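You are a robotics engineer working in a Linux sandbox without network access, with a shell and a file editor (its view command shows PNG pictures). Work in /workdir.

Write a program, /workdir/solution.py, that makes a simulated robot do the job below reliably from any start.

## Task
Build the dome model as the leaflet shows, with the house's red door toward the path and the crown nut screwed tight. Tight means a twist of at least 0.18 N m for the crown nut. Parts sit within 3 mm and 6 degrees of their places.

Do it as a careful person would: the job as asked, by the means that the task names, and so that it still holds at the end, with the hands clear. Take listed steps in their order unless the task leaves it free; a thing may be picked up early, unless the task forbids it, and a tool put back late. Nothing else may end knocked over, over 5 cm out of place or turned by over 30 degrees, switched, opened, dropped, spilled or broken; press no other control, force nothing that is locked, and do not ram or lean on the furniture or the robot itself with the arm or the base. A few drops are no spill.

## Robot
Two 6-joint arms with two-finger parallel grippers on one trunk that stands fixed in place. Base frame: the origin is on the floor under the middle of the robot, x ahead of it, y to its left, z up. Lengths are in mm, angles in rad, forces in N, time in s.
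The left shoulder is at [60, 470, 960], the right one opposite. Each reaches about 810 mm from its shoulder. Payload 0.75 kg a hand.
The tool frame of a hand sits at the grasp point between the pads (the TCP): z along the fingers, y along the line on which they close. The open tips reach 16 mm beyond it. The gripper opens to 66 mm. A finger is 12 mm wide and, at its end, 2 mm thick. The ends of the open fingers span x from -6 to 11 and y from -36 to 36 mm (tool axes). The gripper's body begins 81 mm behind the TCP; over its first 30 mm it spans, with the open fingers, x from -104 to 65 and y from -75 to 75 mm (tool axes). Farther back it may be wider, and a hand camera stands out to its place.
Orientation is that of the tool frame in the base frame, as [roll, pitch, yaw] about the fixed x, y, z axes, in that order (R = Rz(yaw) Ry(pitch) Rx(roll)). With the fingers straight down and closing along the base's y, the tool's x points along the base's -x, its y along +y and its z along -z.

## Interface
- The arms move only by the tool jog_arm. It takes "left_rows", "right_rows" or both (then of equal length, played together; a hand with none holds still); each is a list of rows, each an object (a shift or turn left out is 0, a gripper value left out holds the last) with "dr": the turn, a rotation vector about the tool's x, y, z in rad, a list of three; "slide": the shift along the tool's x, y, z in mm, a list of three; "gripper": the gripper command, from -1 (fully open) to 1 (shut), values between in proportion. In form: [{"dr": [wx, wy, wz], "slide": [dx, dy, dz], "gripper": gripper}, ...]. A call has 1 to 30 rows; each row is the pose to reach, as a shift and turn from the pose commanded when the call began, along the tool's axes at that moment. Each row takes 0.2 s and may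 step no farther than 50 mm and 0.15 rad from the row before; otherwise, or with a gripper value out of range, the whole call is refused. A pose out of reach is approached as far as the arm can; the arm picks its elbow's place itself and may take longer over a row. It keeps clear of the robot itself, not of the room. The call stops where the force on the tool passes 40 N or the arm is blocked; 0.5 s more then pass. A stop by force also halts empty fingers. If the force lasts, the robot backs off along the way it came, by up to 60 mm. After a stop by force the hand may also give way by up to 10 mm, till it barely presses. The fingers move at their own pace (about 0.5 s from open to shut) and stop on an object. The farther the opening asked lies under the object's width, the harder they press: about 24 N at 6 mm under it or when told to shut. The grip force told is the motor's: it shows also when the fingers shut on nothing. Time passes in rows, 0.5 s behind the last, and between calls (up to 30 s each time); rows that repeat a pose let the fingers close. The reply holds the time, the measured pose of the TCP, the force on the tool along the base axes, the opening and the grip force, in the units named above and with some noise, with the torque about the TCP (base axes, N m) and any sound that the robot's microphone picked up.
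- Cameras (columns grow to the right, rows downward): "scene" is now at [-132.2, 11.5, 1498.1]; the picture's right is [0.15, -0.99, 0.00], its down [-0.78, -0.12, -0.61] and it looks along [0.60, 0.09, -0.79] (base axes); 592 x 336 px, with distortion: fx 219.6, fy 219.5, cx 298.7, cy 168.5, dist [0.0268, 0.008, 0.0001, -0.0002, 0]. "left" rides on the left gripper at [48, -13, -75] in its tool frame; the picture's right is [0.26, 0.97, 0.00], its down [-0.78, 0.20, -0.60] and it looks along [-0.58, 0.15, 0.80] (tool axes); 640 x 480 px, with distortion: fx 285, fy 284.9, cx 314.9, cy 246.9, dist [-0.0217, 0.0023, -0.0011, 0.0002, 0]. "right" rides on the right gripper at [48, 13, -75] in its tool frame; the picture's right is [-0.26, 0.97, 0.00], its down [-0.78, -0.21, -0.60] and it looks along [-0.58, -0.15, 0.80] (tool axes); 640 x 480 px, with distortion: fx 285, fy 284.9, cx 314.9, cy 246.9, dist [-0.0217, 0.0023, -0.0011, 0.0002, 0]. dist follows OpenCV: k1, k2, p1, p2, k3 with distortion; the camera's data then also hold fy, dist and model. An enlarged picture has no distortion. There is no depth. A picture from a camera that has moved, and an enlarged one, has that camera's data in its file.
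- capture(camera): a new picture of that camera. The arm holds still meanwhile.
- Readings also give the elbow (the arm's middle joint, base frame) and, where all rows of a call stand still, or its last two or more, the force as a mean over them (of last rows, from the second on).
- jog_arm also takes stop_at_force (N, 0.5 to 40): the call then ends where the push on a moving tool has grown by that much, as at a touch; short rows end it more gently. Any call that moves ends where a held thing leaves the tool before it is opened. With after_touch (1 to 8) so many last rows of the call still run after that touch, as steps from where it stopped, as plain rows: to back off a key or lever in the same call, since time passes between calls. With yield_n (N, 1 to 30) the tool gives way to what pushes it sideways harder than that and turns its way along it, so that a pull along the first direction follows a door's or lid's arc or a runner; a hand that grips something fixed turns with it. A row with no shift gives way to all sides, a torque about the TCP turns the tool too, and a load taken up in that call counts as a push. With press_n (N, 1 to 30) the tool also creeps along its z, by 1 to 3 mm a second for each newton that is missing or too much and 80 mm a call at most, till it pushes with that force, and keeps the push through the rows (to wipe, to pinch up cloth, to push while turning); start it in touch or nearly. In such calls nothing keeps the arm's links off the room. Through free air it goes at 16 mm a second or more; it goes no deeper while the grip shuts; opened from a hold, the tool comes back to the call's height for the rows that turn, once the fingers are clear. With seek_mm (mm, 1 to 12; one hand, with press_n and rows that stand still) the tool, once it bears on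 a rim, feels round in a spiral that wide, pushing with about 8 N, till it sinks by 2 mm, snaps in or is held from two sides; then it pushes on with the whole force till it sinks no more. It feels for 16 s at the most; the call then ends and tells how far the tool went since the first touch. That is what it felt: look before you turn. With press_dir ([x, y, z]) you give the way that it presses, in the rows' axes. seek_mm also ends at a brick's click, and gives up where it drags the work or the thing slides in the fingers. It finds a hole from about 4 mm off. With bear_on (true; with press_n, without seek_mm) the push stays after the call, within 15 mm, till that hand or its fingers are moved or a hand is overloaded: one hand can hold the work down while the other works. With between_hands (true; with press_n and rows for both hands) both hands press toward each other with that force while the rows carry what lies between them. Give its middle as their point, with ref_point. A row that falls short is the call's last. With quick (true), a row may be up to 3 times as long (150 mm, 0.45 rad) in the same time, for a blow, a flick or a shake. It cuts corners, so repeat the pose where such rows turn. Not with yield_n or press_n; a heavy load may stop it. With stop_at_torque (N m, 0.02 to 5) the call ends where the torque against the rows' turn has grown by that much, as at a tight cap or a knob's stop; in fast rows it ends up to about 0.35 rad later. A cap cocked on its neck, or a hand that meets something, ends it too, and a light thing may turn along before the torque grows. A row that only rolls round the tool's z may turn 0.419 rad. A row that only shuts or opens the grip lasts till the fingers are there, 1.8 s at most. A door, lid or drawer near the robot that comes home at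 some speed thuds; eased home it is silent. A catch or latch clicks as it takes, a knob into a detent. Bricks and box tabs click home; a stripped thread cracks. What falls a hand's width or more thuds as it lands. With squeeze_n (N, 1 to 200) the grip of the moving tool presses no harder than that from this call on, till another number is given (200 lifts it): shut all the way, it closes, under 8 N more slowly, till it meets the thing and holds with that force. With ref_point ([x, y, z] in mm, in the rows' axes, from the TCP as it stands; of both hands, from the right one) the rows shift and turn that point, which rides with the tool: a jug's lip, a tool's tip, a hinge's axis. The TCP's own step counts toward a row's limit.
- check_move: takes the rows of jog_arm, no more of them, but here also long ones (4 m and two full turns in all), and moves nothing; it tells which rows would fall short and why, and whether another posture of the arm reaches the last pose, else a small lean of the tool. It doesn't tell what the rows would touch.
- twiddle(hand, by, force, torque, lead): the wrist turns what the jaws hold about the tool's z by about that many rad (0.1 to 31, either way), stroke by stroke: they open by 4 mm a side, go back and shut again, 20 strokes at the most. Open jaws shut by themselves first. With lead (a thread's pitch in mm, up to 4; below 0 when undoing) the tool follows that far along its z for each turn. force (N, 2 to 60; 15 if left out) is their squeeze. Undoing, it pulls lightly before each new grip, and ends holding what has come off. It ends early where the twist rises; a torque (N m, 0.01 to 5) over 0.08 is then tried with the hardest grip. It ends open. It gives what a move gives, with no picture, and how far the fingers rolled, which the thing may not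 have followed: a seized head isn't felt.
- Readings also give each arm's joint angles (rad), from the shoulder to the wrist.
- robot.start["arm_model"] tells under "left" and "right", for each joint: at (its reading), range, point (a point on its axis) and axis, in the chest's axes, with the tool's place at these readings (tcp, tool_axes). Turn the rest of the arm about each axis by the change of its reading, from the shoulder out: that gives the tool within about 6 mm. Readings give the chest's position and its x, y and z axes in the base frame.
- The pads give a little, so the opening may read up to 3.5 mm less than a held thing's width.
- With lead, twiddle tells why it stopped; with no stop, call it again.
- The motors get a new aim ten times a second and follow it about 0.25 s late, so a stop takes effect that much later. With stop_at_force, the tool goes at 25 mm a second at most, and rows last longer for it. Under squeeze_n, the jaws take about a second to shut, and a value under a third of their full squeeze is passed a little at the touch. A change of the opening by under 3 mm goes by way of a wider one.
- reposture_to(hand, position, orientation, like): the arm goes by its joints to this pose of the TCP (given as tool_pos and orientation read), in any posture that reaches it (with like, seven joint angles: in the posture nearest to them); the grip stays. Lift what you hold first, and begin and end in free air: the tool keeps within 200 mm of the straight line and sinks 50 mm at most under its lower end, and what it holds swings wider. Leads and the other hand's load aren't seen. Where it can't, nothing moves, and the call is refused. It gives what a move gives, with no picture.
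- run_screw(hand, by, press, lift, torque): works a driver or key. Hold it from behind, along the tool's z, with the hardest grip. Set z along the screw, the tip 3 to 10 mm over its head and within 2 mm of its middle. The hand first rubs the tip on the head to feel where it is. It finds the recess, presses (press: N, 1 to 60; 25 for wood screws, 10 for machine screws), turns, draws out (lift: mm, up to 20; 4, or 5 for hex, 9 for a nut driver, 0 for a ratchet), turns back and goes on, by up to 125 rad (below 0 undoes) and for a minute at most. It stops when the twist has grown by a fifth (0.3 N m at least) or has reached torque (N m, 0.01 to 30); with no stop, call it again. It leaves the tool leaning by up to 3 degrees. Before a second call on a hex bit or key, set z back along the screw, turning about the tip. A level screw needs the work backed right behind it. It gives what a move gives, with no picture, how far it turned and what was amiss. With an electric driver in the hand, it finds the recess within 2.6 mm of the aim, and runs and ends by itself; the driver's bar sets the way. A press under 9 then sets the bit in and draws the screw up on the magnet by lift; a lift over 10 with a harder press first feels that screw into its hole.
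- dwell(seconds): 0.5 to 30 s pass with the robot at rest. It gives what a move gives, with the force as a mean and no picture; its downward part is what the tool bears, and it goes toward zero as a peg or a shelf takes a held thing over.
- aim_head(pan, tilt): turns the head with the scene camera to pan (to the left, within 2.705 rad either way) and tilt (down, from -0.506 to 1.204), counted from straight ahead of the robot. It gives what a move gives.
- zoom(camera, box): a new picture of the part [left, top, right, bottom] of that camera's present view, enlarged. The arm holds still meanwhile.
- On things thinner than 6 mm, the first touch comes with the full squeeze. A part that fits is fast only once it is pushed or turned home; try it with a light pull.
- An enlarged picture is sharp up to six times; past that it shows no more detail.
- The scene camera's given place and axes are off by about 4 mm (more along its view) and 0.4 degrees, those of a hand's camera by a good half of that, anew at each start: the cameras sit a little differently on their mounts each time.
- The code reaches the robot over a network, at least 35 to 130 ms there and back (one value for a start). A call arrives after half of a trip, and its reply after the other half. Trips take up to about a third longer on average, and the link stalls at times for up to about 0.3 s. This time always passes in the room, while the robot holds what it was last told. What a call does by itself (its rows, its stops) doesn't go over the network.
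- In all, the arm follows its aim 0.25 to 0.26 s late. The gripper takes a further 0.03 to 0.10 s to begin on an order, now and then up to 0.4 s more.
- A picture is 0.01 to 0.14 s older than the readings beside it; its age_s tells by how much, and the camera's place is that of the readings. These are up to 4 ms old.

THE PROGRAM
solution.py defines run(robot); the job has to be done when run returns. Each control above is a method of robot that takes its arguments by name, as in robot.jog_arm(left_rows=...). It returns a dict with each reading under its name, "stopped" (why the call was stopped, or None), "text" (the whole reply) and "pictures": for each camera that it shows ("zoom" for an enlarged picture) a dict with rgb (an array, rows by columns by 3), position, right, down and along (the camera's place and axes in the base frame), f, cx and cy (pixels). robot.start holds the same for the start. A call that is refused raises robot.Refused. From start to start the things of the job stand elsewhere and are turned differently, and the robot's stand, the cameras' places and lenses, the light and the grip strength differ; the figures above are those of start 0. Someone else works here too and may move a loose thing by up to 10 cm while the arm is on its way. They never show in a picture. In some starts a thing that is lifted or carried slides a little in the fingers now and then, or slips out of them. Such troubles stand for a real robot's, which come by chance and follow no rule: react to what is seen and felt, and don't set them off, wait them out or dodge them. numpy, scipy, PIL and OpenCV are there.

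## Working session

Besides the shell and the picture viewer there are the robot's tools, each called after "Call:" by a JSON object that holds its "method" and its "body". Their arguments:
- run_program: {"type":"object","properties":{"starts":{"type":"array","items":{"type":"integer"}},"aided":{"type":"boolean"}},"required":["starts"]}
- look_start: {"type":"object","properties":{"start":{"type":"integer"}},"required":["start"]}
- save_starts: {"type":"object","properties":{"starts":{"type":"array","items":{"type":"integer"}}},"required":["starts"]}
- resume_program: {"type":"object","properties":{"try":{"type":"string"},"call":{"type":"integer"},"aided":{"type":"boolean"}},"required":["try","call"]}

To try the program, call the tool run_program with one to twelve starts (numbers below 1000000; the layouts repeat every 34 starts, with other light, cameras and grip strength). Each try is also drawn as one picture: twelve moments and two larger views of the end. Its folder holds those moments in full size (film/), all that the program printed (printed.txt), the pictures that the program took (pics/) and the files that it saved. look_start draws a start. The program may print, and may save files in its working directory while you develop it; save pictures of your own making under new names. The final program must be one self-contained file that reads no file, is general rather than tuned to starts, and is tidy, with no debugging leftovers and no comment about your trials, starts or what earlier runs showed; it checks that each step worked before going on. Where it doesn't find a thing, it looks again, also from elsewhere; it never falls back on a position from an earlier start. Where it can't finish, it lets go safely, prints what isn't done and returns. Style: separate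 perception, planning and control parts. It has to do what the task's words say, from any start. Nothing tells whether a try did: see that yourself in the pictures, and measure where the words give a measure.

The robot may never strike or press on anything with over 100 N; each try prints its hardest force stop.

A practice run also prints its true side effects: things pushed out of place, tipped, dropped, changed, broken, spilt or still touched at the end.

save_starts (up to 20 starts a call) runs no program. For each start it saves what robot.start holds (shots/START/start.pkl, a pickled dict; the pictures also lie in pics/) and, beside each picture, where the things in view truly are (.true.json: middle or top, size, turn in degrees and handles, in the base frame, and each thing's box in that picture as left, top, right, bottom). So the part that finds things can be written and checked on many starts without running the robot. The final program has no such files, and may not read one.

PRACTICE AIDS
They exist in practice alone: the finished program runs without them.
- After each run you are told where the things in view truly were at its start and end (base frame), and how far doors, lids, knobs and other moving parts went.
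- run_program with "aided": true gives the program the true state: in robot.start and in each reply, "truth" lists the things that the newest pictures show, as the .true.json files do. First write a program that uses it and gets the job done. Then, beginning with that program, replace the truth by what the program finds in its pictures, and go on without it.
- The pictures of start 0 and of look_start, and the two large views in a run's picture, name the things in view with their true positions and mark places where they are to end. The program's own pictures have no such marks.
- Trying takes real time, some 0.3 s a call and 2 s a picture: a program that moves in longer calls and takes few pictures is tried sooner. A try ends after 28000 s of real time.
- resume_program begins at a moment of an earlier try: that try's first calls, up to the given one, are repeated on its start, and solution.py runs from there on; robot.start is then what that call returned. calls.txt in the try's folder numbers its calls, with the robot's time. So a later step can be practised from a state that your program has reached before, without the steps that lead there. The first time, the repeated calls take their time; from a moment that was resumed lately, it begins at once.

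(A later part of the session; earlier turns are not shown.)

```bash
cd /workdir; cat src/f_belief.py
```

```text
# =============================================================================
# Perception: what is known about the arms, the cameras and the things
# =============================================================================

def spread(shift, turn):
    """Standard deviations of a twist; each argument is one number or three, the turn in degrees."""
    return np.concatenate([np.broadcast_to(shift, 3), np.broadcast_to(turn, 3) * DEG])


class Frame:
    """A pose that is known in a parent frame, up to a small twist."""

    def __init__(self, parent, local, index):
        self.parent, self.local, self.index = parent, local, index

    @property
    def pose(self):
        return self.local if self.parent is None else self.parent.pose @ self.local

    def jacobian(self, size):
        """The twist of this frame, in its own axes, for each unknown."""
        J = np.zeros((6, size)) if self.parent is None else adjoint(inv(self.local)) @ self.parent.jacobian(size)
        J[:, self.index] += np.eye(6)
        return J

    def state(self):
        return self.local

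    def restore(self, state, step):
        self.local = state @ from_twist(step[self.index])


class Thing(Frame):
    """A frame with a shape. It counts as long as it is found, together with all that it stands on."""

    def __init__(self, parent, local, index, shape):
        super().__init__(parent, local, index)
        self.shape, self.mesh, self.found = shape, shape.mesh, False

    @property
    def carriers(self):
        return [self.parent, *self.parent.carriers] if isinstance(self.parent, Thing) else []

    @property
    def known(self):
        return all(thing.found for thing in [self, *self.carriers])

    @property
    def middle(self):
        return apply(self.pose, self.shape.centre)


class ArmFrame:
    """Where a tool truly is: its joints differ from their readings by an offset, a sag and some play."""

    OFFSET = np.full(6, 0.022)
    SAG = np.array([0, 0.003, 0.004, 0.01, 0.015, 0.01])
    PLAY = np.array([1.3, 1.3, 1.6, 2.5, 2.5, 2.5]) * 1e-3

    def __init__(self, side, index):
        self.side, self.index = side, index
        self.errors = np.zeros((3, 6))
        self.read = self.load = None
        self.width = 66.0

    def error(self, load):
        return self.errors[0] + self.errors[1] * load + self.errors[2]

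    @property
    def joints(self):
        return self.read + self.error(self.load)

    @property
    def pose(self):
        return tool_pose(self.side, self.joints)

    def reading_for(self, joints):
        """What the motors read when the joints truly stand so."""
        return joints - self.error(arm_load(self.side, joints))

    def jacobian(self, size):
        J, A = np.zeros((6, size)), arm_jacobian(self.side, self.joints)
        J[:, self.index] = np.hstack([A, A * self.load, A])
        return J

    def state(self):
        return self.errors

    def restore(self, state, step):
        self.errors = state + step[self.index].reshape(3, 6)


class Belief:
    """A Kalman filter over all frames."""

    def __init__(self, start, lenses):
        self.frames = []
        self.P = np.zeros((0, 0))
        self.arms, self.cameras, self.mounts, self.biases = {}, {}, {}, {}
        for side in SIDES:
            arm = self.arms[side] = ArmFrame(side, self.grow(np.r_[ArmFrame.OFFSET, ArmFrame.SAG, ArmFrame.PLAY]))
            self.frames.append(arm)
            T, told = read_pose(start, side), lenses[side].told
            self.mounts[side] = pose(CAMERA_AT[side], (inv(T) @ told)[:3, :3])
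            self.biases[side] = told[:3, 3] - apply(T, CAMERA_AT[side])
            self.cameras[side] = self.add(arm, self.mounts[side], spread(3.0, 0.25))
        self.mounts["scene"] = lenses["scene"].told
        self.cameras["scene"] = self.add(None, self.mounts["scene"], spread((4, 4, 6), 0.45))
        self.table = self.add(None, np.eye(4), np.zeros(6))
        self.kit = [self.add(self.table, np.eye(4), np.zeros(6), shape) for shape in KIT]
        self.base, self.rack = self.kit[:2]
        for k, rib in enumerate(self.all_of(RIB)):
            self.put(rib, self.rack, pose((0, (k - 2.5) * RACK_PITCH, PLATE), rot_z(np.pi)), spread((1, 1, 0.3), 1))
        self.take_readings(start)

    @property
    def things(self):
        return [thing for thing in self.kit if thing.known]

    def all_of(self, shape):
        return [thing for thing in self.kit if thing.shape is shape]

    def grow(self, sigmas):
        size = len(self.P)
        self.P = np.pad(self.P, (0, len(sigmas)))
        index = np.arange(size, len(self.P))
        self.P[index, index] = np.square(sigmas)
        return index

    def add(self, parent, local, sigmas, shape=None):
        index = self.grow(sigmas)
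        frame = Frame(parent, local, index) if shape is None else Thing(parent, local, index, shape)
        self.frames.append(frame)
        return frame

    def put(self, frame, parent, local, sigmas):
        """Forgets what was known of a frame and gives it a new pose."""
        frame.parent, frame.local, frame.found = parent, local, True
        self.P[frame.index] = self.P[:, frame.index] = 0
        self.loosen(frame, sigmas)

    def loosen(self, frame, sigmas, at=None):
        """Lets a frame have moved by so much, along the axes of a pose in it."""
        A = np.eye(6) if at is None else adjoint(at)
        self.P[np.ix_(frame.index, frame.index)] += (A * np.square(sigmas)) @ A.T

    def attach(self, frame, parent):
        """Hands a frame over to another parent, where it is."""
        F = np.eye(len(self.P))
        F[frame.index] = self.relative(frame, parent)
        frame.parent, frame.local = parent, inv(parent.pose) @ frame.pose
        self.P = F @ self.P @ F.T

    def lose(self, thing):
        if thing.parent in self.arms.values():
            self.attach(thing, self.table)
        thing.found = False

    def held(self, arm):
        return [thing for thing in self.things if thing.parent is arm]

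    def relative(self, frame, other):
        """The twist of a frame against another, in its own axes, for each unknown."""
        size = len(self.P)
        return frame.jacobian(size) - adjoint(inv(frame.pose) @ other.pose) @ other.jacobian(size)

    def covariance(self, frame, other, point=(0, 0, 0)):
        """Covariance, along the base axes, of a point of a frame against another frame."""
        J = frame.pose[:3, :3] @ np.c_[np.eye(3), -skew(point)] @ self.relative(frame, other)
        return J @ self.P @ J.T

    def doubt(self, frame, other, point=(0, 0, 0)):
        """Its standard deviation in the worst direction."""
        return float(np.sqrt(max(np.linalg.eigvalsh(self.covariance(frame, other, point))[-1], 0)))

    def take_readings(self, reply):
        """Follows the arms to their new readings; the farther they went, the less is known of their play."""
        for side, arm in self.arms.items():
            read = solve_joints(side, read_pose(reply, side))
            if arm.read is not None:
                moved = np.abs(read - arm.read).max()
                kept, play = np.exp(-moved / 0.8 - 0.03 * min(moved / 0.01, 1)), arm.index[12:]
                arm.errors = arm.errors * [[1], [1], [kept]]
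                self.P[play] *= kept
                self.P[:, play] *= kept
                self.P[play, play] += (1 - kept ** 2) * ArmFrame.PLAY ** 2
            arm.read, arm.load, arm.width = read, arm_load(side, read), float(reply[side + "_width"])

    def take_camera(self, name, picture):
        """Gives the pose of a picture in its camera's frame; an arm may have crept since its reading."""
        told = self.mounts[name]
        if name in self.arms:
            arm = self.arms[name]
            T = tool_pose(name, arm.read)
            told = T @ told
            arm.read = solve_joints(name, shifted(T, picture.told[:3, 3] - told[:3, 3] - self.biases[name]))
        return pose(R=told[:3, :3].T @ picture.told[:3, :3])

    def snapshot(self):
        return [frame.state() for frame in self.frames]

    def restore(self, snapshot, step=None):
        step = np.zeros(len(self.P)) if step is None else step
        for frame, state in zip(self.frames, snapshot):
            frame.restore(state, step)

    def robot_items(self):
        """The meshes of both arms with their poses; a camera's own housing comes under its name."""
        items = []
        for side, arm in self.arms.items():
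            T = arm.pose
            items += [(FINGERS[sign], T @ pose((0, sign * arm.width / 2, 0)), None) for sign in (1, -1)]
            items += [(HAND_MESH, T, None), (CAMERA_MESH[side], T, side)]
            items += [(LINK_MESH, link, None) for link in link_poses(side, arm.joints)]
        return items

    def items(self, camera_name):
        """All that a camera may see."""
        return ([(thing.mesh, thing.pose) for thing in self.things]
                + [(mesh, T) for mesh, T, owner in self.robot_items() if owner != camera_name])


def read_pose(reply, side):
    return pose(reply[side + "_tool_pos"], Rotation.from_euler("xyz", reply[side + "_orientation"]).as_matrix())


# =============================================================================
# Perception: fitting the belief to a picture
# =============================================================================

LEAST_QUALITY = {NUT.mesh: 0.25, HOUSE.mesh: 0.35, TREE.mesh: 0.35}


class Finger:
    """A finger as something to be fitted."""

    def __init__(self, arm, sign):
        self.arm, self.mesh, self.local = arm, FINGERS[sign], pose((0, sign * arm.width / 2, 0))

    @property
    def pose(self):
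        return self.arm.pose @ self.local

    def jacobian(self, size):
        return adjoint(inv(self.local)) @ self.arm.jacobian(size)


class Match:
    """The edges of one thing in one picture, and how they move with the unknowns."""

    def __init__(self, fit, drawing, thing):
        self.thing = thing
        self.T = inv(fit.camera_pose) @ thing.pose
        self.edges = Edges(drawing, thing.mesh, self.T)
        self.link = fit.belief.relative(thing, fit.camera)
        self.quality = self.overall = 0.0
        if len(self.edges):
            self.J = self.edges.jacobian(self.T)[1]
            self.middle = self.edges.points.mean(0)

    def __len__(self):
        return len(self.edges)

    @property
    def good(self):
        return self.quality > LEAST_QUALITY.get(self.thing.mesh, 0.45)

    def plain_count(self):
        return int(self.edges.plain.sum())

    def pixel_doubt(self, P):
        """Standard deviation of the edges' offsets in the picture."""
        variance = np.einsum("ni,ij,nj->n", self.J, self.link @ P @ self.link.T, self.J)
        return float(np.sqrt(max(np.percentile(variance, 85), 0)))

    def shift_link(self):
        """The shift of the thing's middle in the picture, for each unknown."""
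        x, y, z = apply(self.T, self.middle)
        lens = self.edges.picture.f / z * np.array([[1, 0, -x / z], [0, 1, -y / z]])
        return lens @ self.T[:3, :3] @ np.c_[np.eye(3), -skew(self.middle)] @ self.link

    def best_shift(self, mean, covariance):
        """Slides the edges over the picture; gives the best shift, its step and how well it matched."""
        edges = self.edges
        reach = np.minimum(3.5 * np.sqrt(np.diag(covariance)) + 2, 160)
        step = max(1.5, reach.max() / 22)
        shifts = np.stack(np.meshgrid(*[np.arange(-r, r + step, step) for r in reach]), -1).reshape(-1, 2)
        penalty = np.einsum("ni,ij,nj->n", shifts, np.linalg.inv(covariance + np.eye(2)), shifts)
        shifts, penalty = shifts[penalty < 13] + mean, penalty[penalty < 13]
        chosen = np.flatnonzero(edges.plain) if self.plain_count() >= 15 else np.arange(len(edges))
        chosen = chosen[::1 + len(chosen) // 110]
        at, gap = edges.pixel[chosen, None] + shifts, edges.normal[chosen, None] * (0.7 * step + 1.5)
        score = edges.strength(edges.picture.colours(at - gap), edges.picture.colours(at + gap), chosen).mean(0)
        best = np.argmax(score - 0.008 * penalty)
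        return shifts[best], step, score[best]

    def information(self, step, sigma):
        """What the edges say about the unknowns after a step; errors that all edges share limit it."""
        gap, weight = settle(self.J @ (self.link @ step), self.places, self.strengths, sigma)
        plain = self.edges.plain
        self.overall = float(weight.mean())
        self.quality = float(weight[plain].mean()) if plain.sum() >= 10 else self.overall
        weight = weight * np.where(plain, 1, 0.5) / max(sigma, 1.0) ** 2
        H, b = self.J.T @ (self.J * weight[:, None]), self.J.T @ (weight * gap)
        seen = apply(self.T, self.middle)
        ray, distance = self.T[:3, :3].T @ unit(seen), norm(seen)
        shared = np.diag(spread(np.hypot(0.08, 0.2 * distance / self.edges.picture.f), 0.12) ** 2)
        shared[:3, :3] += np.outer(ray, ray) * (distance * (0.001 + 0.25 / (self.edges.pixel.std(0).max() + 1))) ** 2
        A = adjoint(pose(self.middle))
        damp = np.linalg.inv(np.eye(6) + H @ A @ shared @ A.T)
        return self.link.T @ damp @ H @ self.link, self.link.T @ damp @ b


class Fit:
    """Corrects the belief by one picture; results holds the match of each thing in view."""

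    def __init__(self, belief, name, picture):
        self.belief, self.name, self.picture = belief, name, picture
        self.camera, self.turn = belief.cameras[name], belief.take_camera(name, picture)
        self.results = {}

    @property
    def camera_pose(self):
        return self.camera.pose @ self.turn

    def matches(self, things):
        drawing = Drawing(self.picture, self.camera_pose, self.belief.items(self.name))
        found = [Match(self, drawing, thing) for thing in things if self.in_view(thing)]
        return sorted([match for match in found if len(match) >= 14], key=lambda match: -match.plain_count())

    def in_view(self, thing):
        points = apply(inv(self.camera_pose) @ thing.pose, thing.mesh.points)
        pixels = self.picture.project(points[points[:, 2] > NEAR])
        return len(pixels) > 0 and np.all(pixels.max(0) > 0) and np.all(pixels.min(0) < self.picture.size)

    def slide(self, matches):
        """A first, coarse step; gives it with the covariance that is left."""
        step, P = np.zeros(len(self.belief.P)), self.belief.P
        for match in matches:
            link = match.shift_link()
            covariance = link @ P @ link.T
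            if np.trace(covariance) > 5:
                shift, grain, score = match.best_shift(link @ step, covariance)
                if score > 0.25:
                    gain = P @ link.T @ np.linalg.inv(covariance + np.eye(2) * (0.5 * grain + 0.7) ** 2)
                    step, P = step + gain @ (shift - link @ step), P - gain @ link @ P
        return step, P

    def refine(self, matches, step, P):
        """Pulls the edges onto their matches; gives the whole step and the covariance that is left."""
        prior, more = self.belief.P, np.zeros(len(step))
        for match in matches:
            match.reach = int(np.clip(3 * match.pixel_doubt(P) + 2, 4, 24))
            match.places, match.strengths = match.edges.search(match.reach)
        for share in (1, 0.8, 0.6, 0.45, 0.3, 0.15, 0, 0):
            H, b = np.zeros_like(prior), np.zeros(len(step))
            for match in matches:
                more_H, more_b = match.information(more, 0.9 * (match.reach / 1.6) ** share)
                H, b = H + more_H, b + more_b
            P = np.linalg.solve(np.eye(len(H)) + prior @ H, prior)
            more = P @ (b + H @ (step + more)) - step
        return step + more, (P + P.T) / 2, max(np.abs(m.J @ (m.link @ more)).max() for m in matches)

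    def run(self, things, rounds=4):
        belief, before = self.belief, self.belief.snapshot()
        matches = self.matches(things)
        step, P = self.slide(matches)
        stale = step.any()
        for _ in range(rounds):
            if stale:
                belief.restore(before, step)
                matches = self.matches(things)
            if not matches:
                break
            step, P, moved = self.refine(matches, step, P)
            if moved < 3:
                break
            stale = True
        self.results.update({match.thing: match for match in matches})
        good = [match.thing for match in matches if match.good]
        if good and len(good) == len(matches):
            belief.restore(before, step)
            belief.P = P
            return self
        belief.restore(before)
        return self.run(good, rounds) if good else self

    def showed(self, thing, least):
        """The thing should show with at least so many plain edge points."""
        return thing in self.results and self.results[thing].plain_count() >= least

    def saw(self, thing, least=20):
        return self.showed(thing, least) and self.results[thing].good

    def missed(self, thing, least=25):
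        """The thing should have shown, and there is hardly a trace of it."""
        return self.showed(thing, least) and self.results[thing].quality < 0.17
```

```bash
cd /workdir; cat src/g_find.py src/h_space.py
```

```text
# =============================================================================
# Perception: finding things whose pose is not known
# =============================================================================

COLOURED = np.flatnonzero((np.linalg.norm(HUES, axis=1) > 0.3) & (BRIGHTNESS > 50))


def likeness(hues, material):
    """How like a coloured material each of some hues is, from 0 to 1."""
    own, size = HUES[material], norm(HUES[material])
    along, across = hues @ own / size ** 2, hues @ (own[1], -own[0]) / size
    return np.clip(np.minimum(4 * along - 1.4, 4.5 - 2.5 * along), 0, 1) / (1 + (across / (0.09 + 0.1 * size)) ** 4)


@functools.lru_cache(None)
def rest_poses(shape):
    """The ways in which a shape can stand or lie on the plane z = 0, with its middle over the origin; upright first."""
    points, weight = shape.mesh.points, shape.cloud.mean(0)
    hull, downs = ConvexHull(points), [] if shape is RIB else [-UP]
    turns = [rot_z(k * 2 * np.pi / (shape.symmetry or 60)) for k in range(shape.symmetry or 60)]
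    for plane in hull.equations if shape not in (BASE, RACK, HOOP) else ():
        down, height = plane[:3], -(plane[:3] @ weight + plane[3])
        under = weight + down * height
        stable = (hull.equations @ np.append(under, 1)).max() < 1e-3 and (shape is not RIB or abs(down[1]) > 0.9)
        if stable and all((turn @ down) @ other < 0.97 for turn in turns for other in downs):
            downs.append(down)
    tilts = [np.diag([1.0, -1, -1]) if down[2] > 0.9999 else turn_between(down, -UP) for down in downs]
    return [pose((*-(R @ shape.centre)[:2], -(points @ R[2]).min()), R) for R in tilts]


def support_height(belief, point):
    """How high above the table a thing stands at a point."""
    if belief.base.known and norm(apply(inv(belief.base.pose), point)[:2]) < BASE_RADIUS:
        return TURF
    xy = apply(inv(belief.rack.pose), point)[:2]
    return PLATE * (belief.rack.known and any(np.all((low < xy) & (xy < high)) for low, high in RACK_PLATES))


class Search:
    """Looks for a thing in a picture by its colours and outline, where the known things do not explain them."""

    def __init__(self, belief, name, picture):
        self.belief, self.picture = belief, picture
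        self.camera = belief.cameras[name].pose @ belief.take_camera(name, picture)
        self.known = Drawing(picture, self.camera, belief.items(name))
        self.hues = hue_of(picture.smooth * picture.gain)

    def explained(self, material):
        """Where a known thing of about this colour shows."""
        alike = likeness(HUES, material) > 0.15
        return cv2.dilate(alike[self.known.material[self.known.face]].astype(np.uint8), np.ones((5, 5))) > 0

    def blobs(self, shape):
        """The pixels of each patch in the colour of a shape, the largest first."""
        material = MATERIALS.index(shape.material)
        mask = (likeness(self.hues, material) > 0.5) & ~self.explained(material)
        mask = cv2.morphologyEx(mask.astype(np.uint8), cv2.MORPH_CLOSE, np.ones((3, 3)))
        _, labels, stats, _ = cv2.connectedComponentsWithStats(mask)
        largest = 1 + np.argsort(-stats[1:, cv2.CC_STAT_AREA])[:25]
        return [np.argwhere(labels == i)[:, ::-1] for i in largest if stats[i, cv2.CC_STAT_AREA] > 12]

    def at_height(self, rays, z):
        """Where rays in the base's axes meet a level plane."""
        return self.camera[:3, 3] + rays * (z - self.camera[2, 3]) / np.minimum(rays[..., 2:], -0.02)

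    def rays(self, pixels):
        return self.picture.rays(pixels) @ self.camera[:3, :3].T

    def turf_middle(self):
        """The middle of the largest patch of turf, at the distance at which it has the turf's size."""
        for pixels in self.blobs(BASE)[:1]:
            eye = self.camera[:3, 3]
            offsets = self.at_height(self.rays(pixels), eye[2] - 100) - eye
            middle, radius = cv2.minEnclosingCircle(offsets[:, :2].astype(np.float32))
            return eye + np.append(middle, -100) * (BASE_RADIUS - 5) / radius
        return None

    def spots(self, shape):
        """Points on the table at which there is enough of a shape's colour."""
        spots, base = [], self.belief.base.pose[:3, 3]
        for pixels in self.blobs(shape):
            middle = (pixels.min(0) + pixels.max(0)) / 2
            point = self.at_height(self.rays(middle), self.belief.table.pose[2, 3] + min(shape.centre[2], 60))
            area = len(pixels) * (norm(point - self.camera[:3, 3]) / self.picture.f) ** 2
            within = 170 < point[0] < base[0] + 280 and abs(point[1] - base[1]) < 720
            if within and area > 120 and all(norm(point - spot) > 0.5 * shape.radius for spot in spots):
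                spots.append(point)
        return spots

    def window(self, point, radius, size, materials):
        """A view straight at a ball of twice a radius: its lens, its pose and the evidence for each material.

        The evidence is 1 where the colour shows, -1 where it lacks and 0 where the picture cannot tell.
        """
        ray = point - self.camera[:3, 3]
        view = pose(self.camera[:3, 3], turn_between(self.camera[:3, 2], unit(ray)) @ self.camera[:3, :3])
        lens = Lens((4 * size + 1,) * 2, size * norm(ray) / radius, (2 * size,) * 2)
        rays = lens.rays(np.moveaxis(np.indices(lens.size)[::-1], 0, -1)) @ (inv(self.camera) @ view)[:3, :3].T
        pixels = self.picture.project(rays)
        index, hues = self.known.index(pixels), hue_of(self.picture.colours(pixels))
        depth = apply(inv(self.camera), point)[2] - 0.4 * radius
        shows = self.picture.inside(pixels) & (self.known.nearness[index] * depth < 1)
        evidence = {}
        for material in materials:
            shown = np.where(shows, 2 * likeness(hues, material) - 1, 0)
            evidence[material] = np.where(self.explained(material)[index], np.minimum(shown, 0), shown).astype(np.float32)
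        return lens, view, evidence

    def best_of(self, thing, rest, point, yaws):
        """Slides the outlines of a thing, turned by each yaw, over the picture: (score, yaw, its middle)."""
        belief, shape = self.belief, thing.shape
        riders = [other for other in belief.kit if thing in other.carriers and other.found]
        parts = [(part.mesh, inv(thing.pose) @ part.pose) for part in [thing, *riders]]
        materials = np.intersect1d(np.concatenate([mesh.materials for mesh, _ in parts]), COLOURED)
        floor = belief.table.pose[2, 3] + support_height(belief, point) * (shape not in (BASE, RACK))
        point = self.at_height(point - self.camera[:3, 3], floor + apply(rest, shape.centre)[2])
        size = 50 if shape.radius > 70 else 26
        lens, view, evidence = self.window(point, 1.1 * shape.radius + 4, size, materials)
        small = Lens((2 * size + 1,) * 2, lens.f, (size, size))
        any_colour = np.maximum(np.maximum.reduce(list(evidence.values())), 0)
        best = (-np.inf, 0.0, point)
        for yaw in yaws:
            T = pose((*point[:2], floor), rot_z(yaw)) @ rest
            drawing = Drawing(small, view, [(mesh, T @ local) for mesh, local in parts])
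            shown, covered = drawing.material[drawing.face], (drawing.face > 0).astype(np.uint8)
            rim = cv2.dilate(covered, np.ones((9, 9))) - cv2.dilate(covered, np.ones((3, 3)))
            pairs = [(-any_colour, rim)] + [(evidence[material], shown == material) for material in materials]
            scores = sum(cv2.matchTemplate(image, mask.astype(np.float32), cv2.TM_CCORR) for image, mask in pairs)
            _, score, _, at = cv2.minMaxLoc(scores)
            score /= np.isin(shown, materials).sum() + 1
            if score > best[0]:
                best = (score, yaw, self.at_height(view[:3, :3] @ lens.rays(np.add(at, size)), point[2]))
        return best

    def guesses(self, thing, point, rests):
        """For each way of resting, the best (score, pose) of a thing near a point."""
        shape, guesses = thing.shape, []
        for rest in rests:
            symmetry = shape.symmetry if abs(rest[2, 2]) > 0.999 else 1
            yaws = np.arange(0, 360 / symmetry, 10) * DEG if symmetry else np.zeros(1)
            score, yaw, middle = self.best_of(thing, rest, point, yaws)
            if score > -0.1:
                score, yaw, middle = self.best_of(thing, rest, middle, yaw + np.arange(-4, 5) * 3 * DEG if symmetry else yaws)
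            guesses.append((score, pose(middle - apply(rest, shape.centre)[2] * UP, rot_z(yaw)) @ rest))
        return guesses


def admit(belief, name, picture, thing, guesses):
    """Fits the best guesses of a thing's pose to a picture and keeps the best that holds; tells whether one did."""
    before, P, parent = belief.snapshot(), belief.P, thing.parent
    floor = 0.1 if thing.shape in (BASE, RACK) else 3
    best, outcome = 0.0, None
    for score, T in guesses:
        if score > max(0.25, max(guess[0] for guess in guesses) - 0.15):
            belief.P = P.copy()
            belief.put(thing, belief.table, inv(belief.table.pose) @ T, np.zeros(6))
            tilt = floor / 3 if T[2, 2] > 0.999 else 3
            belief.loosen(thing, spread((5, 5, floor), (tilt, tilt, 5)), inv(T) @ pose(thing.middle))
            fit = Fit(belief, name, picture).run([thing])
            if fit.saw(thing, 14) and score + fit.results[thing].overall > best:
                best, outcome = score + fit.results[thing].overall, (belief.snapshot(), belief.P)
            belief.restore(before)
    thing.found = outcome is not None
    state, belief.P = outcome or (before, P)
    thing.parent = belief.table if thing.found else parent
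    belief.restore(state)
    return thing.found


def door_side(fit, house):
    """1 if a picture shows the door where it is believed to be, -1 if on the other side, 0 if it cannot tell."""
    drawing = Drawing(fit.picture, fit.camera_pose, fit.belief.items(fit.name))
    T = inv(fit.camera_pose) @ house.pose
    for side in (1, -1):
        points = apply(T, [(x, -17 * side, z) for x in (-3, 0, 3) for z in range(10, 24, 2)])
        pixels = fit.picture.project(points)
        free = fit.picture.inside(pixels) & (np.abs(1 / (drawing.nearness[drawing.index(pixels)] + 1e-9) - points[:, 2]) < 5)
        if side * T[:3, 1] @ unit(points[0]) > 0.2 and free.sum() >= 9:
            hues = hue_of(fit.picture.colours(pixels[None, free]))
            red, yellow = (likeness(hues, MATERIALS.index(name)).mean() for name in ("red", "yellow"))
            if abs(red - yellow) > 0.5:
                return side if red > yellow else -side
    return 0
# =============================================================================
# Planning: free space and paths
# =============================================================================

class Solids:
    """Convex solids, each given by its corners."""

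    def __init__(self, corner_sets):
        hulls = [np.unique(ConvexHull(corners).equations.round(5), axis=0) for corners in corner_sets]
        self.planes, self.firsts = np.concatenate(hulls), np.cumsum([0] + [len(h) for h in hulls[:-1]])
        self.corners = np.concatenate(corner_sets)
        self.middle, self.half = (self.corners.max(0) + self.corners.min(0)) / 2, np.ptp(self.corners, axis=0) / 2

    def gap(self, points, most):
        """Distance to the nearest of the points, up to most; below zero if one is inside."""
        near = np.abs(points - self.middle) < self.half + most
        points = points[near[:, 0] & near[:, 1] & near[:, 2]]
        if not len(points):
            return most
        heights = self.planes[:, :3] @ points.T + self.planes[:, 3:]
        return min(most, np.maximum.reduceat(heights, self.firsts).min())


def box_corners(low, high):
    return np.array(list(itertools.product(*zip(low, high))), float)


FINGER_SOLIDS = Solids([FINGERS[1].points[:24], FINGERS[1].points[20:]])
BODY_SOLIDS = {side: Solids([box_corners(*box) for box in HAND_BOXES + (camera_box(side),)]) for side in SIDES}
FINGER_CLOUD = surface_points(FINGERS[1], 7.0)
BODY_CLOUD = {side: surface_points(boxes_mesh(HAND_BOXES + (camera_box(side),)), 14.0) for side in SIDES}
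LINK_CLOUD = surface_points(LINK_MESH, 22.0)
BODY_MARGIN, LINK_RADIUS = 4.0, 50.0


def hand_gap(side, points, width, most):
    """Clearance of a hand to points in its tool's frame."""
    folded = points.copy()
    folded[:, 1] = np.abs(folded[:, 1]) - width / 2
    return min(FINGER_SOLIDS.gap(folded, most), BODY_SOLIDS[side].gap(points, most + BODY_MARGIN) - BODY_MARGIN)


def both_fingers(points, width):
    points = points + (0, width / 2, 0)
    return np.concatenate([points, points * (1, -1, 1)])


def hand_cloud(side, width):
    return np.concatenate([both_fingers(FINGER_CLOUD, width), BODY_CLOUD[side]])


def arm_cloud(side, q, width):
    clouds = [apply(T, LINK_CLOUD) for T in link_poses(side, q)]
    return np.concatenate(clouds + [apply(tool_pose(side, q), hand_cloud(side, width))])


def segment_gaps(points, a, b):
    """Distances of points to a straight line between a and b."""
    share = np.clip((points - a) @ (b - a) / ((b - a) @ (b - a)), 0, 1)
    return np.linalg.norm(points - a - share[:, None] * (b - a), axis=1)


class Space:
    """All that one arm has to keep clear of. The other arm counts at each of the postures given for it."""

    MOST = 60.0

    def __init__(self, belief, side, postures=(), skip=()):
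        self.side, other = side, belief.arms[OTHER[side]]
        self.table, self.base = belief.table.pose[2, 3], belief.base.pose[:3, 3]
        things = [thing for thing in belief.things if thing not in skip and thing.parent not in belief.arms.values()]
        clouds = [apply(thing.pose, thing.shape.cloud) for thing in things]
        for q in postures:
            clouds.append(arm_cloud(other.side, q, other.width))
            T = tool_pose(other.side, q)
            clouds += [apply(T @ thing.local, thing.shape.cloud) for thing in belief.held(other) if thing not in skip]
        points = np.concatenate(clouds)
        self.points = points[points[:, 2] > self.table + 1]
        self.sparse = thinned(self.points, 20.0)
        self.tree = cKDTree(self.points)

    def floor(self, points):
        """Height of what is not modelled: the table, the robot's own deck and the things behind the model."""
        x, y = points[:, 0], points[:, 1]
        return np.maximum.reduce([
            np.full(len(x), self.table),
            np.minimum(850, 850 + 4 * (190 - x)),
            np.minimum(1010, 1010 + 4 * (100 - np.hypot(x - 60, np.abs(y) - 470))),
            np.minimum(self.table + 280, self.table + 4 * (x - self.base[0] - 215))])

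    def height(self, points):
        return float((points[:, 2] - self.floor(points)).min())

    def hand_gap(self, T, width, most=MOST):
        local = (self.points - T[:3, 3]) @ T[:3, :3]
        return min(hand_gap(self.side, local, width, most),
                   self.height(apply(T, both_fingers(FINGER_SOLIDS.corners, width))),
                   self.height(apply(T, BODY_SOLIDS[self.side].corners)) - BODY_MARGIN)

    def load_gap(self, points, most=MOST):
        return min(most, self.height(points), self.tree.query(points, distance_upper_bound=most)[0].min() - 4)

    def arm_gap(self, q, width, load=None, most=MOST):
        """Clearance of a whole arm; load is a cloud of points in its tool's frame."""
        _, points, T = arm_frames(self.side, q)
        elbow, wrist = points[2], points[3]
        links = min(segment_gaps(self.sparse, elbow, wrist).min(), self.height(np.array([elbow, wrist])))
        gap = min(links - LINK_RADIUS, self.hand_gap(T, width, most))
        if load is not None:
            load = apply(T, load)
            own = min(segment_gaps(load, elbow, wrist).min(), segment_gaps(load, points[1], elbow).min())
            gap = min(gap, own - LINK_RADIUS, self.load_gap(load, most))
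        return gap


class PathFinder:
    """Finds a path in joint space. Near its ends it may come as close to things as the ends are."""

    SCALE = np.array([550.0, 550.0, 450.0, 170.0, 220.0, 130.0])

    def __init__(self, space, start, goal, width, load=None):
        self.space, self.ends, self.width, self.load = space, (start, goal), width, load
        self.end_gaps = [space.arm_gap(q, width, load) for q in self.ends]
        self.random, self.margin = np.random.default_rng(1), 0.0

    def distance(self, a, b):
        return np.linalg.norm((a - b) * self.SCALE, axis=-1)

    def slack(self, q):
        needed = min([self.margin] + [gap - 3 + 0.12 * self.distance(q, end)
                                      for end, gap in zip(self.ends, self.end_gaps)])
        return self.space.arm_gap(q, self.width, self.load, max(needed, 0) + 30) - needed

    def free_share(self, a, b):
        """How much of the straight way from a to b is free."""
        length, gone, free = self.distance(a, b) + 1e-6, 0.0, 0.0
        while True:
            slack = self.slack(a + (b - a) * gone / length)
            if slack < 0:
                return free / length
            if gone >= length:
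                return 1.0
            free, gone = gone, min(length, gone + 8 + 0.7 * slack)

    def is_free(self, path):
        return all(self.free_share(a, b) == 1 for a, b in zip(path, path[1:]))

    def raised(self, q, height):
        """The same posture with the upper arm swung up by about so much."""
        reach = norm(tool_pose(self.space.side, q)[:2, 3] - SHOULDER[self.space.side][:2])
        return np.clip(q - np.eye(6)[1] * height / max(reach, 250), JOINT_LOW, JOINT_HIGH)

    def over_the_top(self):
        start, goal = self.ends
        for up, down in sorted(itertools.product((0, 60, 130, 220), repeat=2), key=sum):
            path = [start, self.raised(start, up), self.raised(goal, down), goal]
            if self.is_free(path):
                return path
        return None

    def by_trees(self, tries):
        """Grows a tree from each end till they meet."""
        trees = [([end], [-1]) for end in self.ends]
        low = np.maximum(np.minimum(*self.ends) - (0.5, 0.8, 0.6, 1, 0.8, 1), JOINT_LOW)
        high = np.minimum(np.maximum(*self.ends) + (0.5, 0.1, 0.6, 1, 0.8, 1), JOINT_HIGH)
        for turn in range(tries):
            aim = self.random.uniform(low, high)
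            for nodes, parents in (trees[turn % 2], trees[1 - turn % 2]):
                nearest = int(np.argmin(self.distance(np.array(nodes), aim)))
                share = self.free_share(nodes[nearest], aim)
                if share == 0:
                    break
                aim = nodes[nearest] + (aim - nodes[nearest]) * share
                nodes.append(aim)
                parents.append(nearest)
            else:
                if share == 1:
                    return self.branch(*trees[0])[::-1] + self.branch(*trees[1])[1:]
        return None

    @staticmethod
    def branch(nodes, parents):
        chain = [len(nodes) - 1]
        while chain[-1]:
            chain.append(parents[chain[-1]])
        return [nodes[i] for i in chain]

    def shortened(self, path):
        for _ in range(40 if len(path) > 2 else 0):
            i, j = np.sort(self.random.choice(len(path) - 1, 2, replace=False))
            a, b = (path[k] + (path[k + 1] - path[k]) * self.random.random() for k in (i, j))
            if self.free_share(a, b) == 1:
                path = path[:i + 1] + [a, b] + path[j + 1:]
        return path

    def find(self):
        for self.margin in (45.0, 28.0):
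            path = self.over_the_top()
            if path:
                return path
        for self.margin in (35.0, 20.0):
            path = self.by_trees(250)
            if path:
                return self.shortened(path)
        return None
```

```bash
cd /workdir; cat src/i_grasps.py src/i_swing.py src/i_views.py
```

```text
# =============================================================================
# Planning: grasps, and routes from a thing's pose to its place
# =============================================================================

OPEN = 66.0
X_AXIS, Y_AXIS = np.eye(3)[:2]
BACK, LIFT = 65.0, 42.0


def pinches(shape):
    """Where a shape can be pinched: (point, closing axis, width, how ill that suits setting it in)."""
    if shape is HOUSE:
        return [((0, 0, z), axis, width, cost + z / 100)
                for z in (17, 24) for axis, width, cost in ((Y_AXIS, 34, 0), (X_AXIS, 46, 0.1))]
    if shape is ROOF:
        return [((0, 0, 16), X_AXIS, 50, 0), ((0, 0, 13), Y_AXIS, 40, 1.2)]
    if shape is TREE:
        return [((0, 0, 41), X_AXIS, 26, 0), ((0, 0, 16), X_AXIS, 8, 1.0)]
    if shape is MAST:
        return [((0, 0, z), heading(a), width, cost) for a in np.arange(0, 60, 15) * DEG
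                for z, width, cost in ((55, 13.8, 0), (85, 13.8, 0.3), (129, 54, 1.2))]
    if shape is HOOP:
        return [((108.35, 0, z), X_AXIS, 7.3, (z - 9) / 10) for z in (9, 11)]
    if shape is NUT:
        return [((0, 0, z), X_AXIS, 25.8, (z - 12.5) / 6) for z in (12.5, 14.5)] + [((0, 0, 3), X_AXIS, 38, 5)]
    faces = [(rib_point(RIB_RADIUS, a), Y_AXIS, 6) for a in np.arange(12, 80, 8) * DEG]
    edges = [(rib_point(RIB_RADIUS, a), rot_y(-a)[0:3, 0], 14) for a in np.array([14, 44, 58, 72]) * DEG]
    return [(point, axis, width, -point[0] / 45 + point[2] / 200 + (width > 6) * 0.6)
            for point, axis, width in faces + edges]


def backed(T, distance):
    """Tool poses drawn back along their fingers."""
    return T @ pose((0, 0, -distance))


def lifted(T, height):
    return pose((0, 0, height)) @ T


def doorstep(T):
    """Where a hand stops to look on its way to a grasp."""
    return lifted(backed(T, BACK), 25)


def opening(width):
    """How far the fingers open on their way to a thing."""
    return min(OPEN, width + 20)


def loosened(width):
    """How far they open to let go of it."""
    return min(OPEN, width + 10)


def symmetry_turns(shape):
    count = shape.symmetry or 24
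    return np.array([pose(R=rot_z(k * 2 * np.pi / count)) for k in range(count)])


class Grasps:
    """All ways to hold a shape: tool poses in its frame. Those of one kind differ by its symmetry alone."""

    def __init__(self, shape):
        found = []
        for point, axis, width, cost in pinches(shape):
            first = unit(np.cross(axis, np.cross(axis, UP)))
            for sign, angle in itertools.product((1, -1)[:1 + shape.symmetry % 2], np.arange(-180, 180, 10) * DEG):
                z = rot(axis * angle) @ first
                tool = pose(point, np.c_[np.cross(sign * axis, z), sign * axis, z]) @ pose(-PAD)
                if self.fits(shape, tool, width):
                    found.append((tool, width, cost))
        turns = symmetry_turns(shape)
        self.tools = np.array([turn @ tool for tool, _, _ in found for turn in turns])
        self.widths, self.costs = np.repeat([row[1:] for row in found], len(turns), axis=0).T
        self.copies = len(turns)

    @staticmethod
    def fits(shape, tool, width):
        """The hand touches the shape nowhere but at the pinch."""
        points = apply(inv(tool), shape.cloud)
        checks = [(0, width + 2, 0.6)] + [(back, loosened(width), 1.2) for back in (0, 12, 25, 45)]
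        return all(hand_gap(side, points + (0, 0, back), gap, 3) > least
                   for back, gap, least in checks for side in SIDES[:1 + (back == 0)])


grasps_of = functools.lru_cache(None)(Grasps)


def posture_cost(side, stacks, least=0.06):
    """How ill the arm stands at the worst of several stacks of tool poses; infinite if out of reach."""
    q = solve_joints(side, np.asarray(stacks))
    room = joint_room(q).min(0)
    jump = np.abs(q - q[0]).max((0, -1))
    straight = 1.5 * np.maximum(0.6 - q[0, ..., 4], 0) + 1.5 * np.maximum(0.85 - q[..., 2].min(0), 0)
    cost = np.maximum(1 - room / 0.3, 0) ** 2 + straight + 0.03 * np.abs(q[0, ..., 3:]).sum(-1)
    return np.where((room > least) & (jump < 0.9), cost, np.inf)


def clearance_cost(space, checks, ease=0.0):
    """Cost of the tightest of some (tool pose, opening, least clearance); infinite if one is too tight."""
    spare = 8.0
    for T, width, least in checks:
        spare = min(spare, space.hand_gap(T, width, least + max(spare, 0)) - least)
        if spare < -ease:
            return np.inf
    return 0.7 * (1 - spare / 8) ** 2


def pick_costs(space, tools, widths, more=0.0):
    """Costs of picking up with each tool pose, on top of some other costs."""
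    costs = posture_cost(space.side, [tools, doorstep(tools), lifted(tools, LIFT)]) + more
    for i in np.flatnonzero(np.isfinite(costs)):
        T, wide = tools[i], opening(widths[i])
        costs[i] += clearance_cost(space, [(T, wide, 1.5), (backed(T, 20), wide, 4), (backed(T, 40), wide, 5),
                                           (doorstep(T), wide, 14), (lifted(T, 20), widths[i], 3),
                                           (lifted(T, LIFT), widths[i], 5)])
    return costs


def place_costs(space, tools, widths, ease=0.0):
    """Costs of setting a thing down with each tool pose; ease lets the hand come closer to things."""
    costs = posture_cost(space.side, [tools, backed(tools, BACK), lifted(tools, LIFT + 15)], 0.1 - 0.03 * ease)
    for i in np.flatnonzero(np.isfinite(costs)):
        T, wide = tools[i], loosened(widths[i])
        costs[i] += clearance_cost(space, [(T, wide, 1.5), (backed(T, 20), wide, 4), (backed(T, 40), wide, 5),
                                           (backed(T, BACK), wide, 8), (lifted(T, 20), widths[i], 3),
                                           (lifted(T, LIFT), widths[i], 6)], ease)
    return costs


class Hold:
    """A hand on a thing: the tool's pose in the thing's frame."""

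    def __init__(self, side, tool, width):
        self.side, self.tool, self.width = side, tool, width


class Step:
    """The next step on a thing's way, with the cost of the whole way.

    Its kind is "pick" (with a hold), "hand over" (to a hold, at a pose), "set down" or "set in" (at a pose).
    """

    def __init__(self, cost, kind=None, hold=None, at=None):
        self.cost, self.kind, self.hold, self.at = cost, kind, hold, at


MEETING_TURNS = Rotation.random(700, random_state=0).as_matrix()
SET_DOWN_COST = {HOUSE: 1.2, ROOF: 1.2, NUT: 1.2, TREE: 2.2, MAST: 5.0}
SET_DOWN_SPOTS = ([(-55, y, TURF) for y in (-68, 68)] + [(x, y, 0) for x, side in ((-150, 115), (-110, 160), (-50, 195))
                                                         for y in (-side, side)])


class Router:
    """Plans how a thing gets to its place: which hand picks it up, and how it changes hands on the way."""

    HANDOVER = 1.2

    def __init__(self, belief, thing, goal):
        self.belief, self.thing, self.goal = belief, thing, goal
        self.grasps = grasps = grasps_of(thing.shape)
        self.spaces = {side: Space(belief, side, skip=[thing]) for side in SIDES}
        self.placing, self.retaking = {}, {}
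        for side in SIDES:
            costs = place_costs(self.spaces[side], goal @ grasps.tools, grasps.widths) + grasps.costs
            self.placing[side] = np.repeat(costs.reshape(-1, grasps.copies).min(1), grasps.copies)

    def hold(self, side, index):
        return Hold(side, self.grasps.tools[index], self.grasps.widths[index])

    def varied(self, costs, count, apart=0.3):
        """Indices of some cheap grasps that are unlike each other."""
        chosen, costs = [], costs.copy()
        while len(chosen) < count and np.isfinite(costs.min()):
            chosen.append(int(np.argmin(costs)))
            change = self.grasps.tools - self.grasps.tools[chosen[-1]]
            costs[np.linalg.norm(change[:, :3] * (1, 1, 1, 0.015), axis=(1, 2)) < 1.5 * apart] = np.inf
        return chosen

    def setting_in(self, hold):
        """The way straight to the cheapest of the equivalent goals."""
        goals = self.goal @ symmetry_turns(self.thing.shape)
        costs = place_costs(self.spaces[hold.side], goals @ hold.tool, np.full(len(goals), hold.width), ease=2.5)
        like = np.linalg.norm((self.grasps.tools - hold.tool)[:, :3] * (1, 1, 1, 0.03), axis=(1, 2)).argmin()
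        return Step(costs.min() + self.grasps.costs[like] - 0.4, "set in", at=goals[np.argmin(costs)])

    @staticmethod
    def sharing_cost(giver, taker):
        """Cost of two hands being on the thing together; infinite if they would touch."""
        spare = 12.0
        for taker_back, giver_back in ((0, 0), (15, 0), (0, 15), (35, 0), (0, 35), (BACK, 0), (0, BACK)):
            T = inv(backed(taker.tool, taker_back)) @ backed(giver.tool, giver_back)
            for width in (giver.width, loosened(giver.width)):
                points = apply(T, hand_cloud(giver.side, width))
                spare = min(spare, hand_gap(taker.side, points, opening(taker.width), spare + 5) - 5)
                if spare < 0:
                    return np.inf
        return 0.6 * (1 - spare / 12) ** 2

    def meeting(self, giver, taker):
        """The cheapest pose of the thing in the air that both hands reach, with its cost."""
        middle = (giver.tool[:3, 3] + taker.tool[:3, 3]) / 2
        table, base = self.spaces["left"].table, self.spaces["left"].base
        poses = np.tile(np.eye(4), (4, len(MEETING_TURNS), 1, 1))
        poses[..., :3, :3] = MEETING_TURNS
        x = np.clip(base[0] - 150, 320, 380)
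        places = np.array([(x, 0, table + 210), (x, 70, table + 230), (x, -70, table + 230), (x, 0, table + 290)])
        poses[..., :3, 3] = places[:, None] - MEETING_TURNS @ middle
        poses = poses.reshape(-1, 4, 4)
        costs = (poses[:, :3, :3] @ middle + poses[:, :3, 3] - table - 210)[:, 2] / 400
        for hold in (giver, taker):
            costs = costs + posture_cost(hold.side, [poses @ hold.tool, poses @ backed(hold.tool, BACK)])
        for i in np.argsort(costs)[:25]:
            if np.isfinite(costs[i]) and self.can_meet(poses[i], giver, taker):
                return 0.5 * costs[i], poses[i]
        return np.inf, None

    def can_meet(self, T, giver, taker):
        if self.spaces["left"].load_gap(apply(T, self.thing.shape.cloud[::5]), 30) < 25:
            return False
        joints = {hold.side: solve_joints(hold.side, T @ hold.tool) for hold in (giver, taker)}
        for side, q in joints.items():
            elbow, wrist = arm_frames(side, q)[1][2:4]
            other = arm_cloud(OTHER[side], joints[OTHER[side]], OPEN)
            if self.spaces[side].arm_gap(q, OPEN, most=35) < 30 or segment_gaps(other, elbow, wrist).min() < 80:
                return False
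        return True

    def one_handover(self, giver, limit):
        """The cheapest way with one handover, if it costs less than a limit."""
        side, best, tried = OTHER[giver.side], Step(limit), 0
        for i in self.varied(self.placing[side], 60, 0.2):
            cost = self.placing[side][i] + self.HANDOVER
            if cost >= best.cost or tried >= 12:
                break
            taker = self.hold(side, i)
            cost += self.sharing_cost(giver, taker)
            if cost < best.cost:
                more, T = self.meeting(giver, taker)
                tried += 1
                if cost + more < best.cost:
                    best = Step(cost + more, "hand over", taker, T)
        return best

    def two_handovers(self, giver, limit):
        """Likewise, where the thing comes back to the hand that has it."""
        best, tried = Step(limit), 0
        least = self.placing[giver.side].min() + 2 * self.HANDOVER
        weight = np.linalg.norm(self.grasps.tools[:, :3, 3] - self.thing.shape.centre, axis=1) / 300
        for i in self.varied(weight + self.grasps.costs / 10, 90, 0.5):
            if least >= best.cost or tried >= 8:
                break
            taker = self.hold(OTHER[giver.side], i)
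            cost = self.HANDOVER + self.sharing_cost(giver, taker)
            if cost + least - self.HANDOVER < best.cost:
                more, T = self.meeting(giver, taker)
                if T is not None:
                    rest = self.one_handover(taker, best.cost - cost - more)
                    tried += 1
                    if rest.kind:
                        best = Step(cost + more + rest.cost, "hand over", taker, T)
        return best

    def retaking_cost(self, T):
        """Cost of the way on for the thing where it stands at T."""
        turn = wrap(yaw_of(T), 2 * np.pi / (self.thing.shape.symmetry or 24))
        key = (*T[:3, 3].round(), round(turn, 2))
        if key not in self.retaking:
            tools = T @ self.grasps.tools
            self.retaking[key] = min(pick_costs(self.spaces[side], tools, self.grasps.widths, self.placing[side]).min()
                                     for side in SIDES)
        return self.retaking[key]

    def setting_down(self, giver, limit):
        """Likewise, where the thing is stood up on the way and picked up anew."""
        best, space, shape = Step(limit), self.spaces[giver.side], self.thing.shape
        first = SET_DOWN_COST.get(shape, np.inf)
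        least = first + min(costs.min() for costs in self.placing.values())
        for spot in SET_DOWN_SPOTS if least < limit else ():
            T = self.belief.base.pose @ pose(spot)
            if space.tree.query(apply(T, shape.cloud[::3] + 14 * UP))[0].min() < 13:
                continue
            poses = T @ np.array([pose(R=rot_z(turn)) for turn in np.arange(0, 360, 30) * DEG])
            costs = place_costs(space, poses @ giver.tool, np.full(len(poses), giver.width))
            for i in np.flatnonzero(costs + least < best.cost):
                cost = first + costs[i] + self.retaking_cost(poses[i])
                if cost < best.cost:
                    best = Step(cost, "set down", at=poses[i])
        return best

    def onward(self, hold):
        """The next step for a thing that is held; its kind is None if there is no way."""
        best = self.setting_in(hold)
        best = best if np.isfinite(best.cost) else Step(np.inf)
        for way in (self.one_handover, self.setting_down, self.two_handovers):
            step = way(hold, best.cost)
            best = step if step.kind else best
        return best

    def pick(self):
        """The first step for a thing that stands or lies about."""
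        tools = self.thing.pose @ self.grasps.tools
        picking = {side: pick_costs(self.spaces[side], tools, self.grasps.widths) for side in SIDES}
        best = Step(np.inf)
        for side in SIDES:
            costs = picking[side] + self.placing[side]
            if costs.min() < best.cost:
                best = Step(costs.min(), "pick", self.hold(side, np.argmin(costs)))
        for way, choices in ((self.setting_down, 3), (self.one_handover, 8), (self.two_handovers, 2)):
            for side in SIDES:
                costs = picking[side] + self.grasps.costs / 10
                for i in self.varied(costs, choices, 0.4):
                    rest = way(self.hold(side, i), best.cost - costs[i])
                    if rest.kind:
                        best = Step(costs[i] + rest.cost, "pick", self.hold(side, i))
        return best
# =============================================================================
# Planning: strokes that turn the nut
# =============================================================================

class Swing:
    """A hand that pinches the nut's knurl and swings round the stud, clockwise from one turn to another.

    Few places let the fingers point straight down, so the hand may lean.
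    """

    STEP = 5 * DEG

    def __init__(self, side, lean):
        self.side, self.lean, self.first, self.last = side, lean, 0.0, 0.0
        tilt = rot_y(lean) @ np.diag([-1.0, 1.0, -1.0])
        lowest = ((FINGERS[1].points[-4:] - PAD) @ tilt[2]).min()
        self.hold = pose((0, 0, 6.8 - lowest), tilt) @ pose(-PAD)

    @property
    def angle(self):
        return self.first - self.last

    def tools(self, point, turns):
        """Tool poses with the underside of the nut at a point."""
        return np.array([pose(point, rot_z(turn)) for turn in turns]) @ self.hold

    def widen(self, space, point):
        """Takes the longest stretch that the arm can follow."""
        turns = np.arange(720, 0, -5) * DEG
        tools = self.tools(point, turns[:72])
        q = solve_joints(self.side, tools)
        room = np.minimum(joint_room(q), joint_room(solve_joints(self.side, lifted(tools, 15))))
        free = (room > 0.09) & (q[:, 4] > 0.42)
        for i in np.flatnonzero(free):
            free[i] = space.arm_gap(q[i], 42, most=4) > 2
        linked = np.tile(free & np.roll(free, 1) & (np.abs(q - np.roll(q, 1, 0)).max(1) < 0.3), 2)
        begin = 0
        for i in range(1, len(turns)):
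            begin = max(begin, i - 60) if linked[i] else i
            if turns[begin] - turns[i] > self.angle + 1e-6:
                self.first, self.last = turns[begin], turns[i]
        return self


def best_swing(belief, nut, point):
    """The hand and the lean that give the longest stroke."""
    swings = []
    for side in SIDES:
        space = Space(belief, side, skip=[nut])
        swings += [Swing(side, lean).widen(space, point) for lean in np.arange(-65, 5, 5) * DEG]
    return max(swings, key=lambda swing: swing.angle * (1 - 0.2 * abs(swing.lean)))
# =============================================================================
# Planning: where to look from
# =============================================================================

def rest_joints(side):
    """A posture beside the table, out of the scene camera's way."""
    sign = 1 if side == "left" else -1
    return solve_joints(side, pose((300, sign * 560, 1090), rot_z(sign * 0.35) @ np.diag([-1.0, 1.0, -1.0])))


def unhidden(space, eyes, targets):
    """For each eye, the share of the targets that nothing hides."""
    rays = eyes[:, None] - targets
    steps = np.concatenate([np.arange(9, 60, 4), np.arange(60, 300, 9)])[:, None]
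    points = targets[:, None] + unit(rays)[:, :, None] * np.minimum(steps, np.linalg.norm(rays, axis=2)[..., None, None])
    gaps = space.tree.query(points, distance_upper_bound=14)[0]
    return (gaps > np.clip(steps[:, 0] / 7, 2.6, 13)).all(2).mean(1)


def viewpoints(belief, space, sight, targets, preference, elevations=(20, 33, 46, 60)):
    """Postures from which a hand's camera sees some points, the best first.

    The arm keeps clear of space, the view of sight. preference gives the cost of each direction from the points toward the camera.
    """
    middle, side = targets.mean(0), space.side
    turns, rises, distances = np.array(list(itertools.product(np.arange(0, 360, 15) * DEG, np.array(elevations) * DEG,
                                                               (180, 240, 320)))).T
    outward = np.c_[np.cos(turns) * np.cos(rises), np.sin(turns) * np.cos(rises), np.sin(rises)]
    eyes = middle + outward * distances[:, None]
    right = unit(np.cross(UP, outward))
    cameras = np.tile(np.eye(4), (len(eyes), 1, 1))
    cameras[:, :3] = np.stack([right, np.cross(-outward, right), -outward, eyes], -1)
    aims = np.array([pose(R=rot_z(roll) @ rot(X_AXIS * -0.25)) for roll in np.arange(0, 360, 45) * DEG])
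    tools = cameras[:, None] @ aims @ inv(belief.cameras[side].local)
    costs = posture_cost(side, [tools])
    reached = np.isfinite(costs).any(1)
    shares = np.zeros(len(eyes))
    shares[reached] = unhidden(sight, eyes[reached], targets)
    costs += (distances / 350 + preference(outward) + np.where(shares > 0, 2.5 * (1 - shares), np.inf))[:, None]
    joints = solve_joints(side, tools)
    costs += 0.06 * np.abs(joints - belief.arms[side].joints).sum(-1)
    for i in np.argsort(costs, axis=None)[:min(np.isfinite(costs).sum(), 400)]:
        q = joints.reshape(-1, 6)[i]
        if space.arm_gap(q, OPEN, most=42) > 40:
            yield q
```

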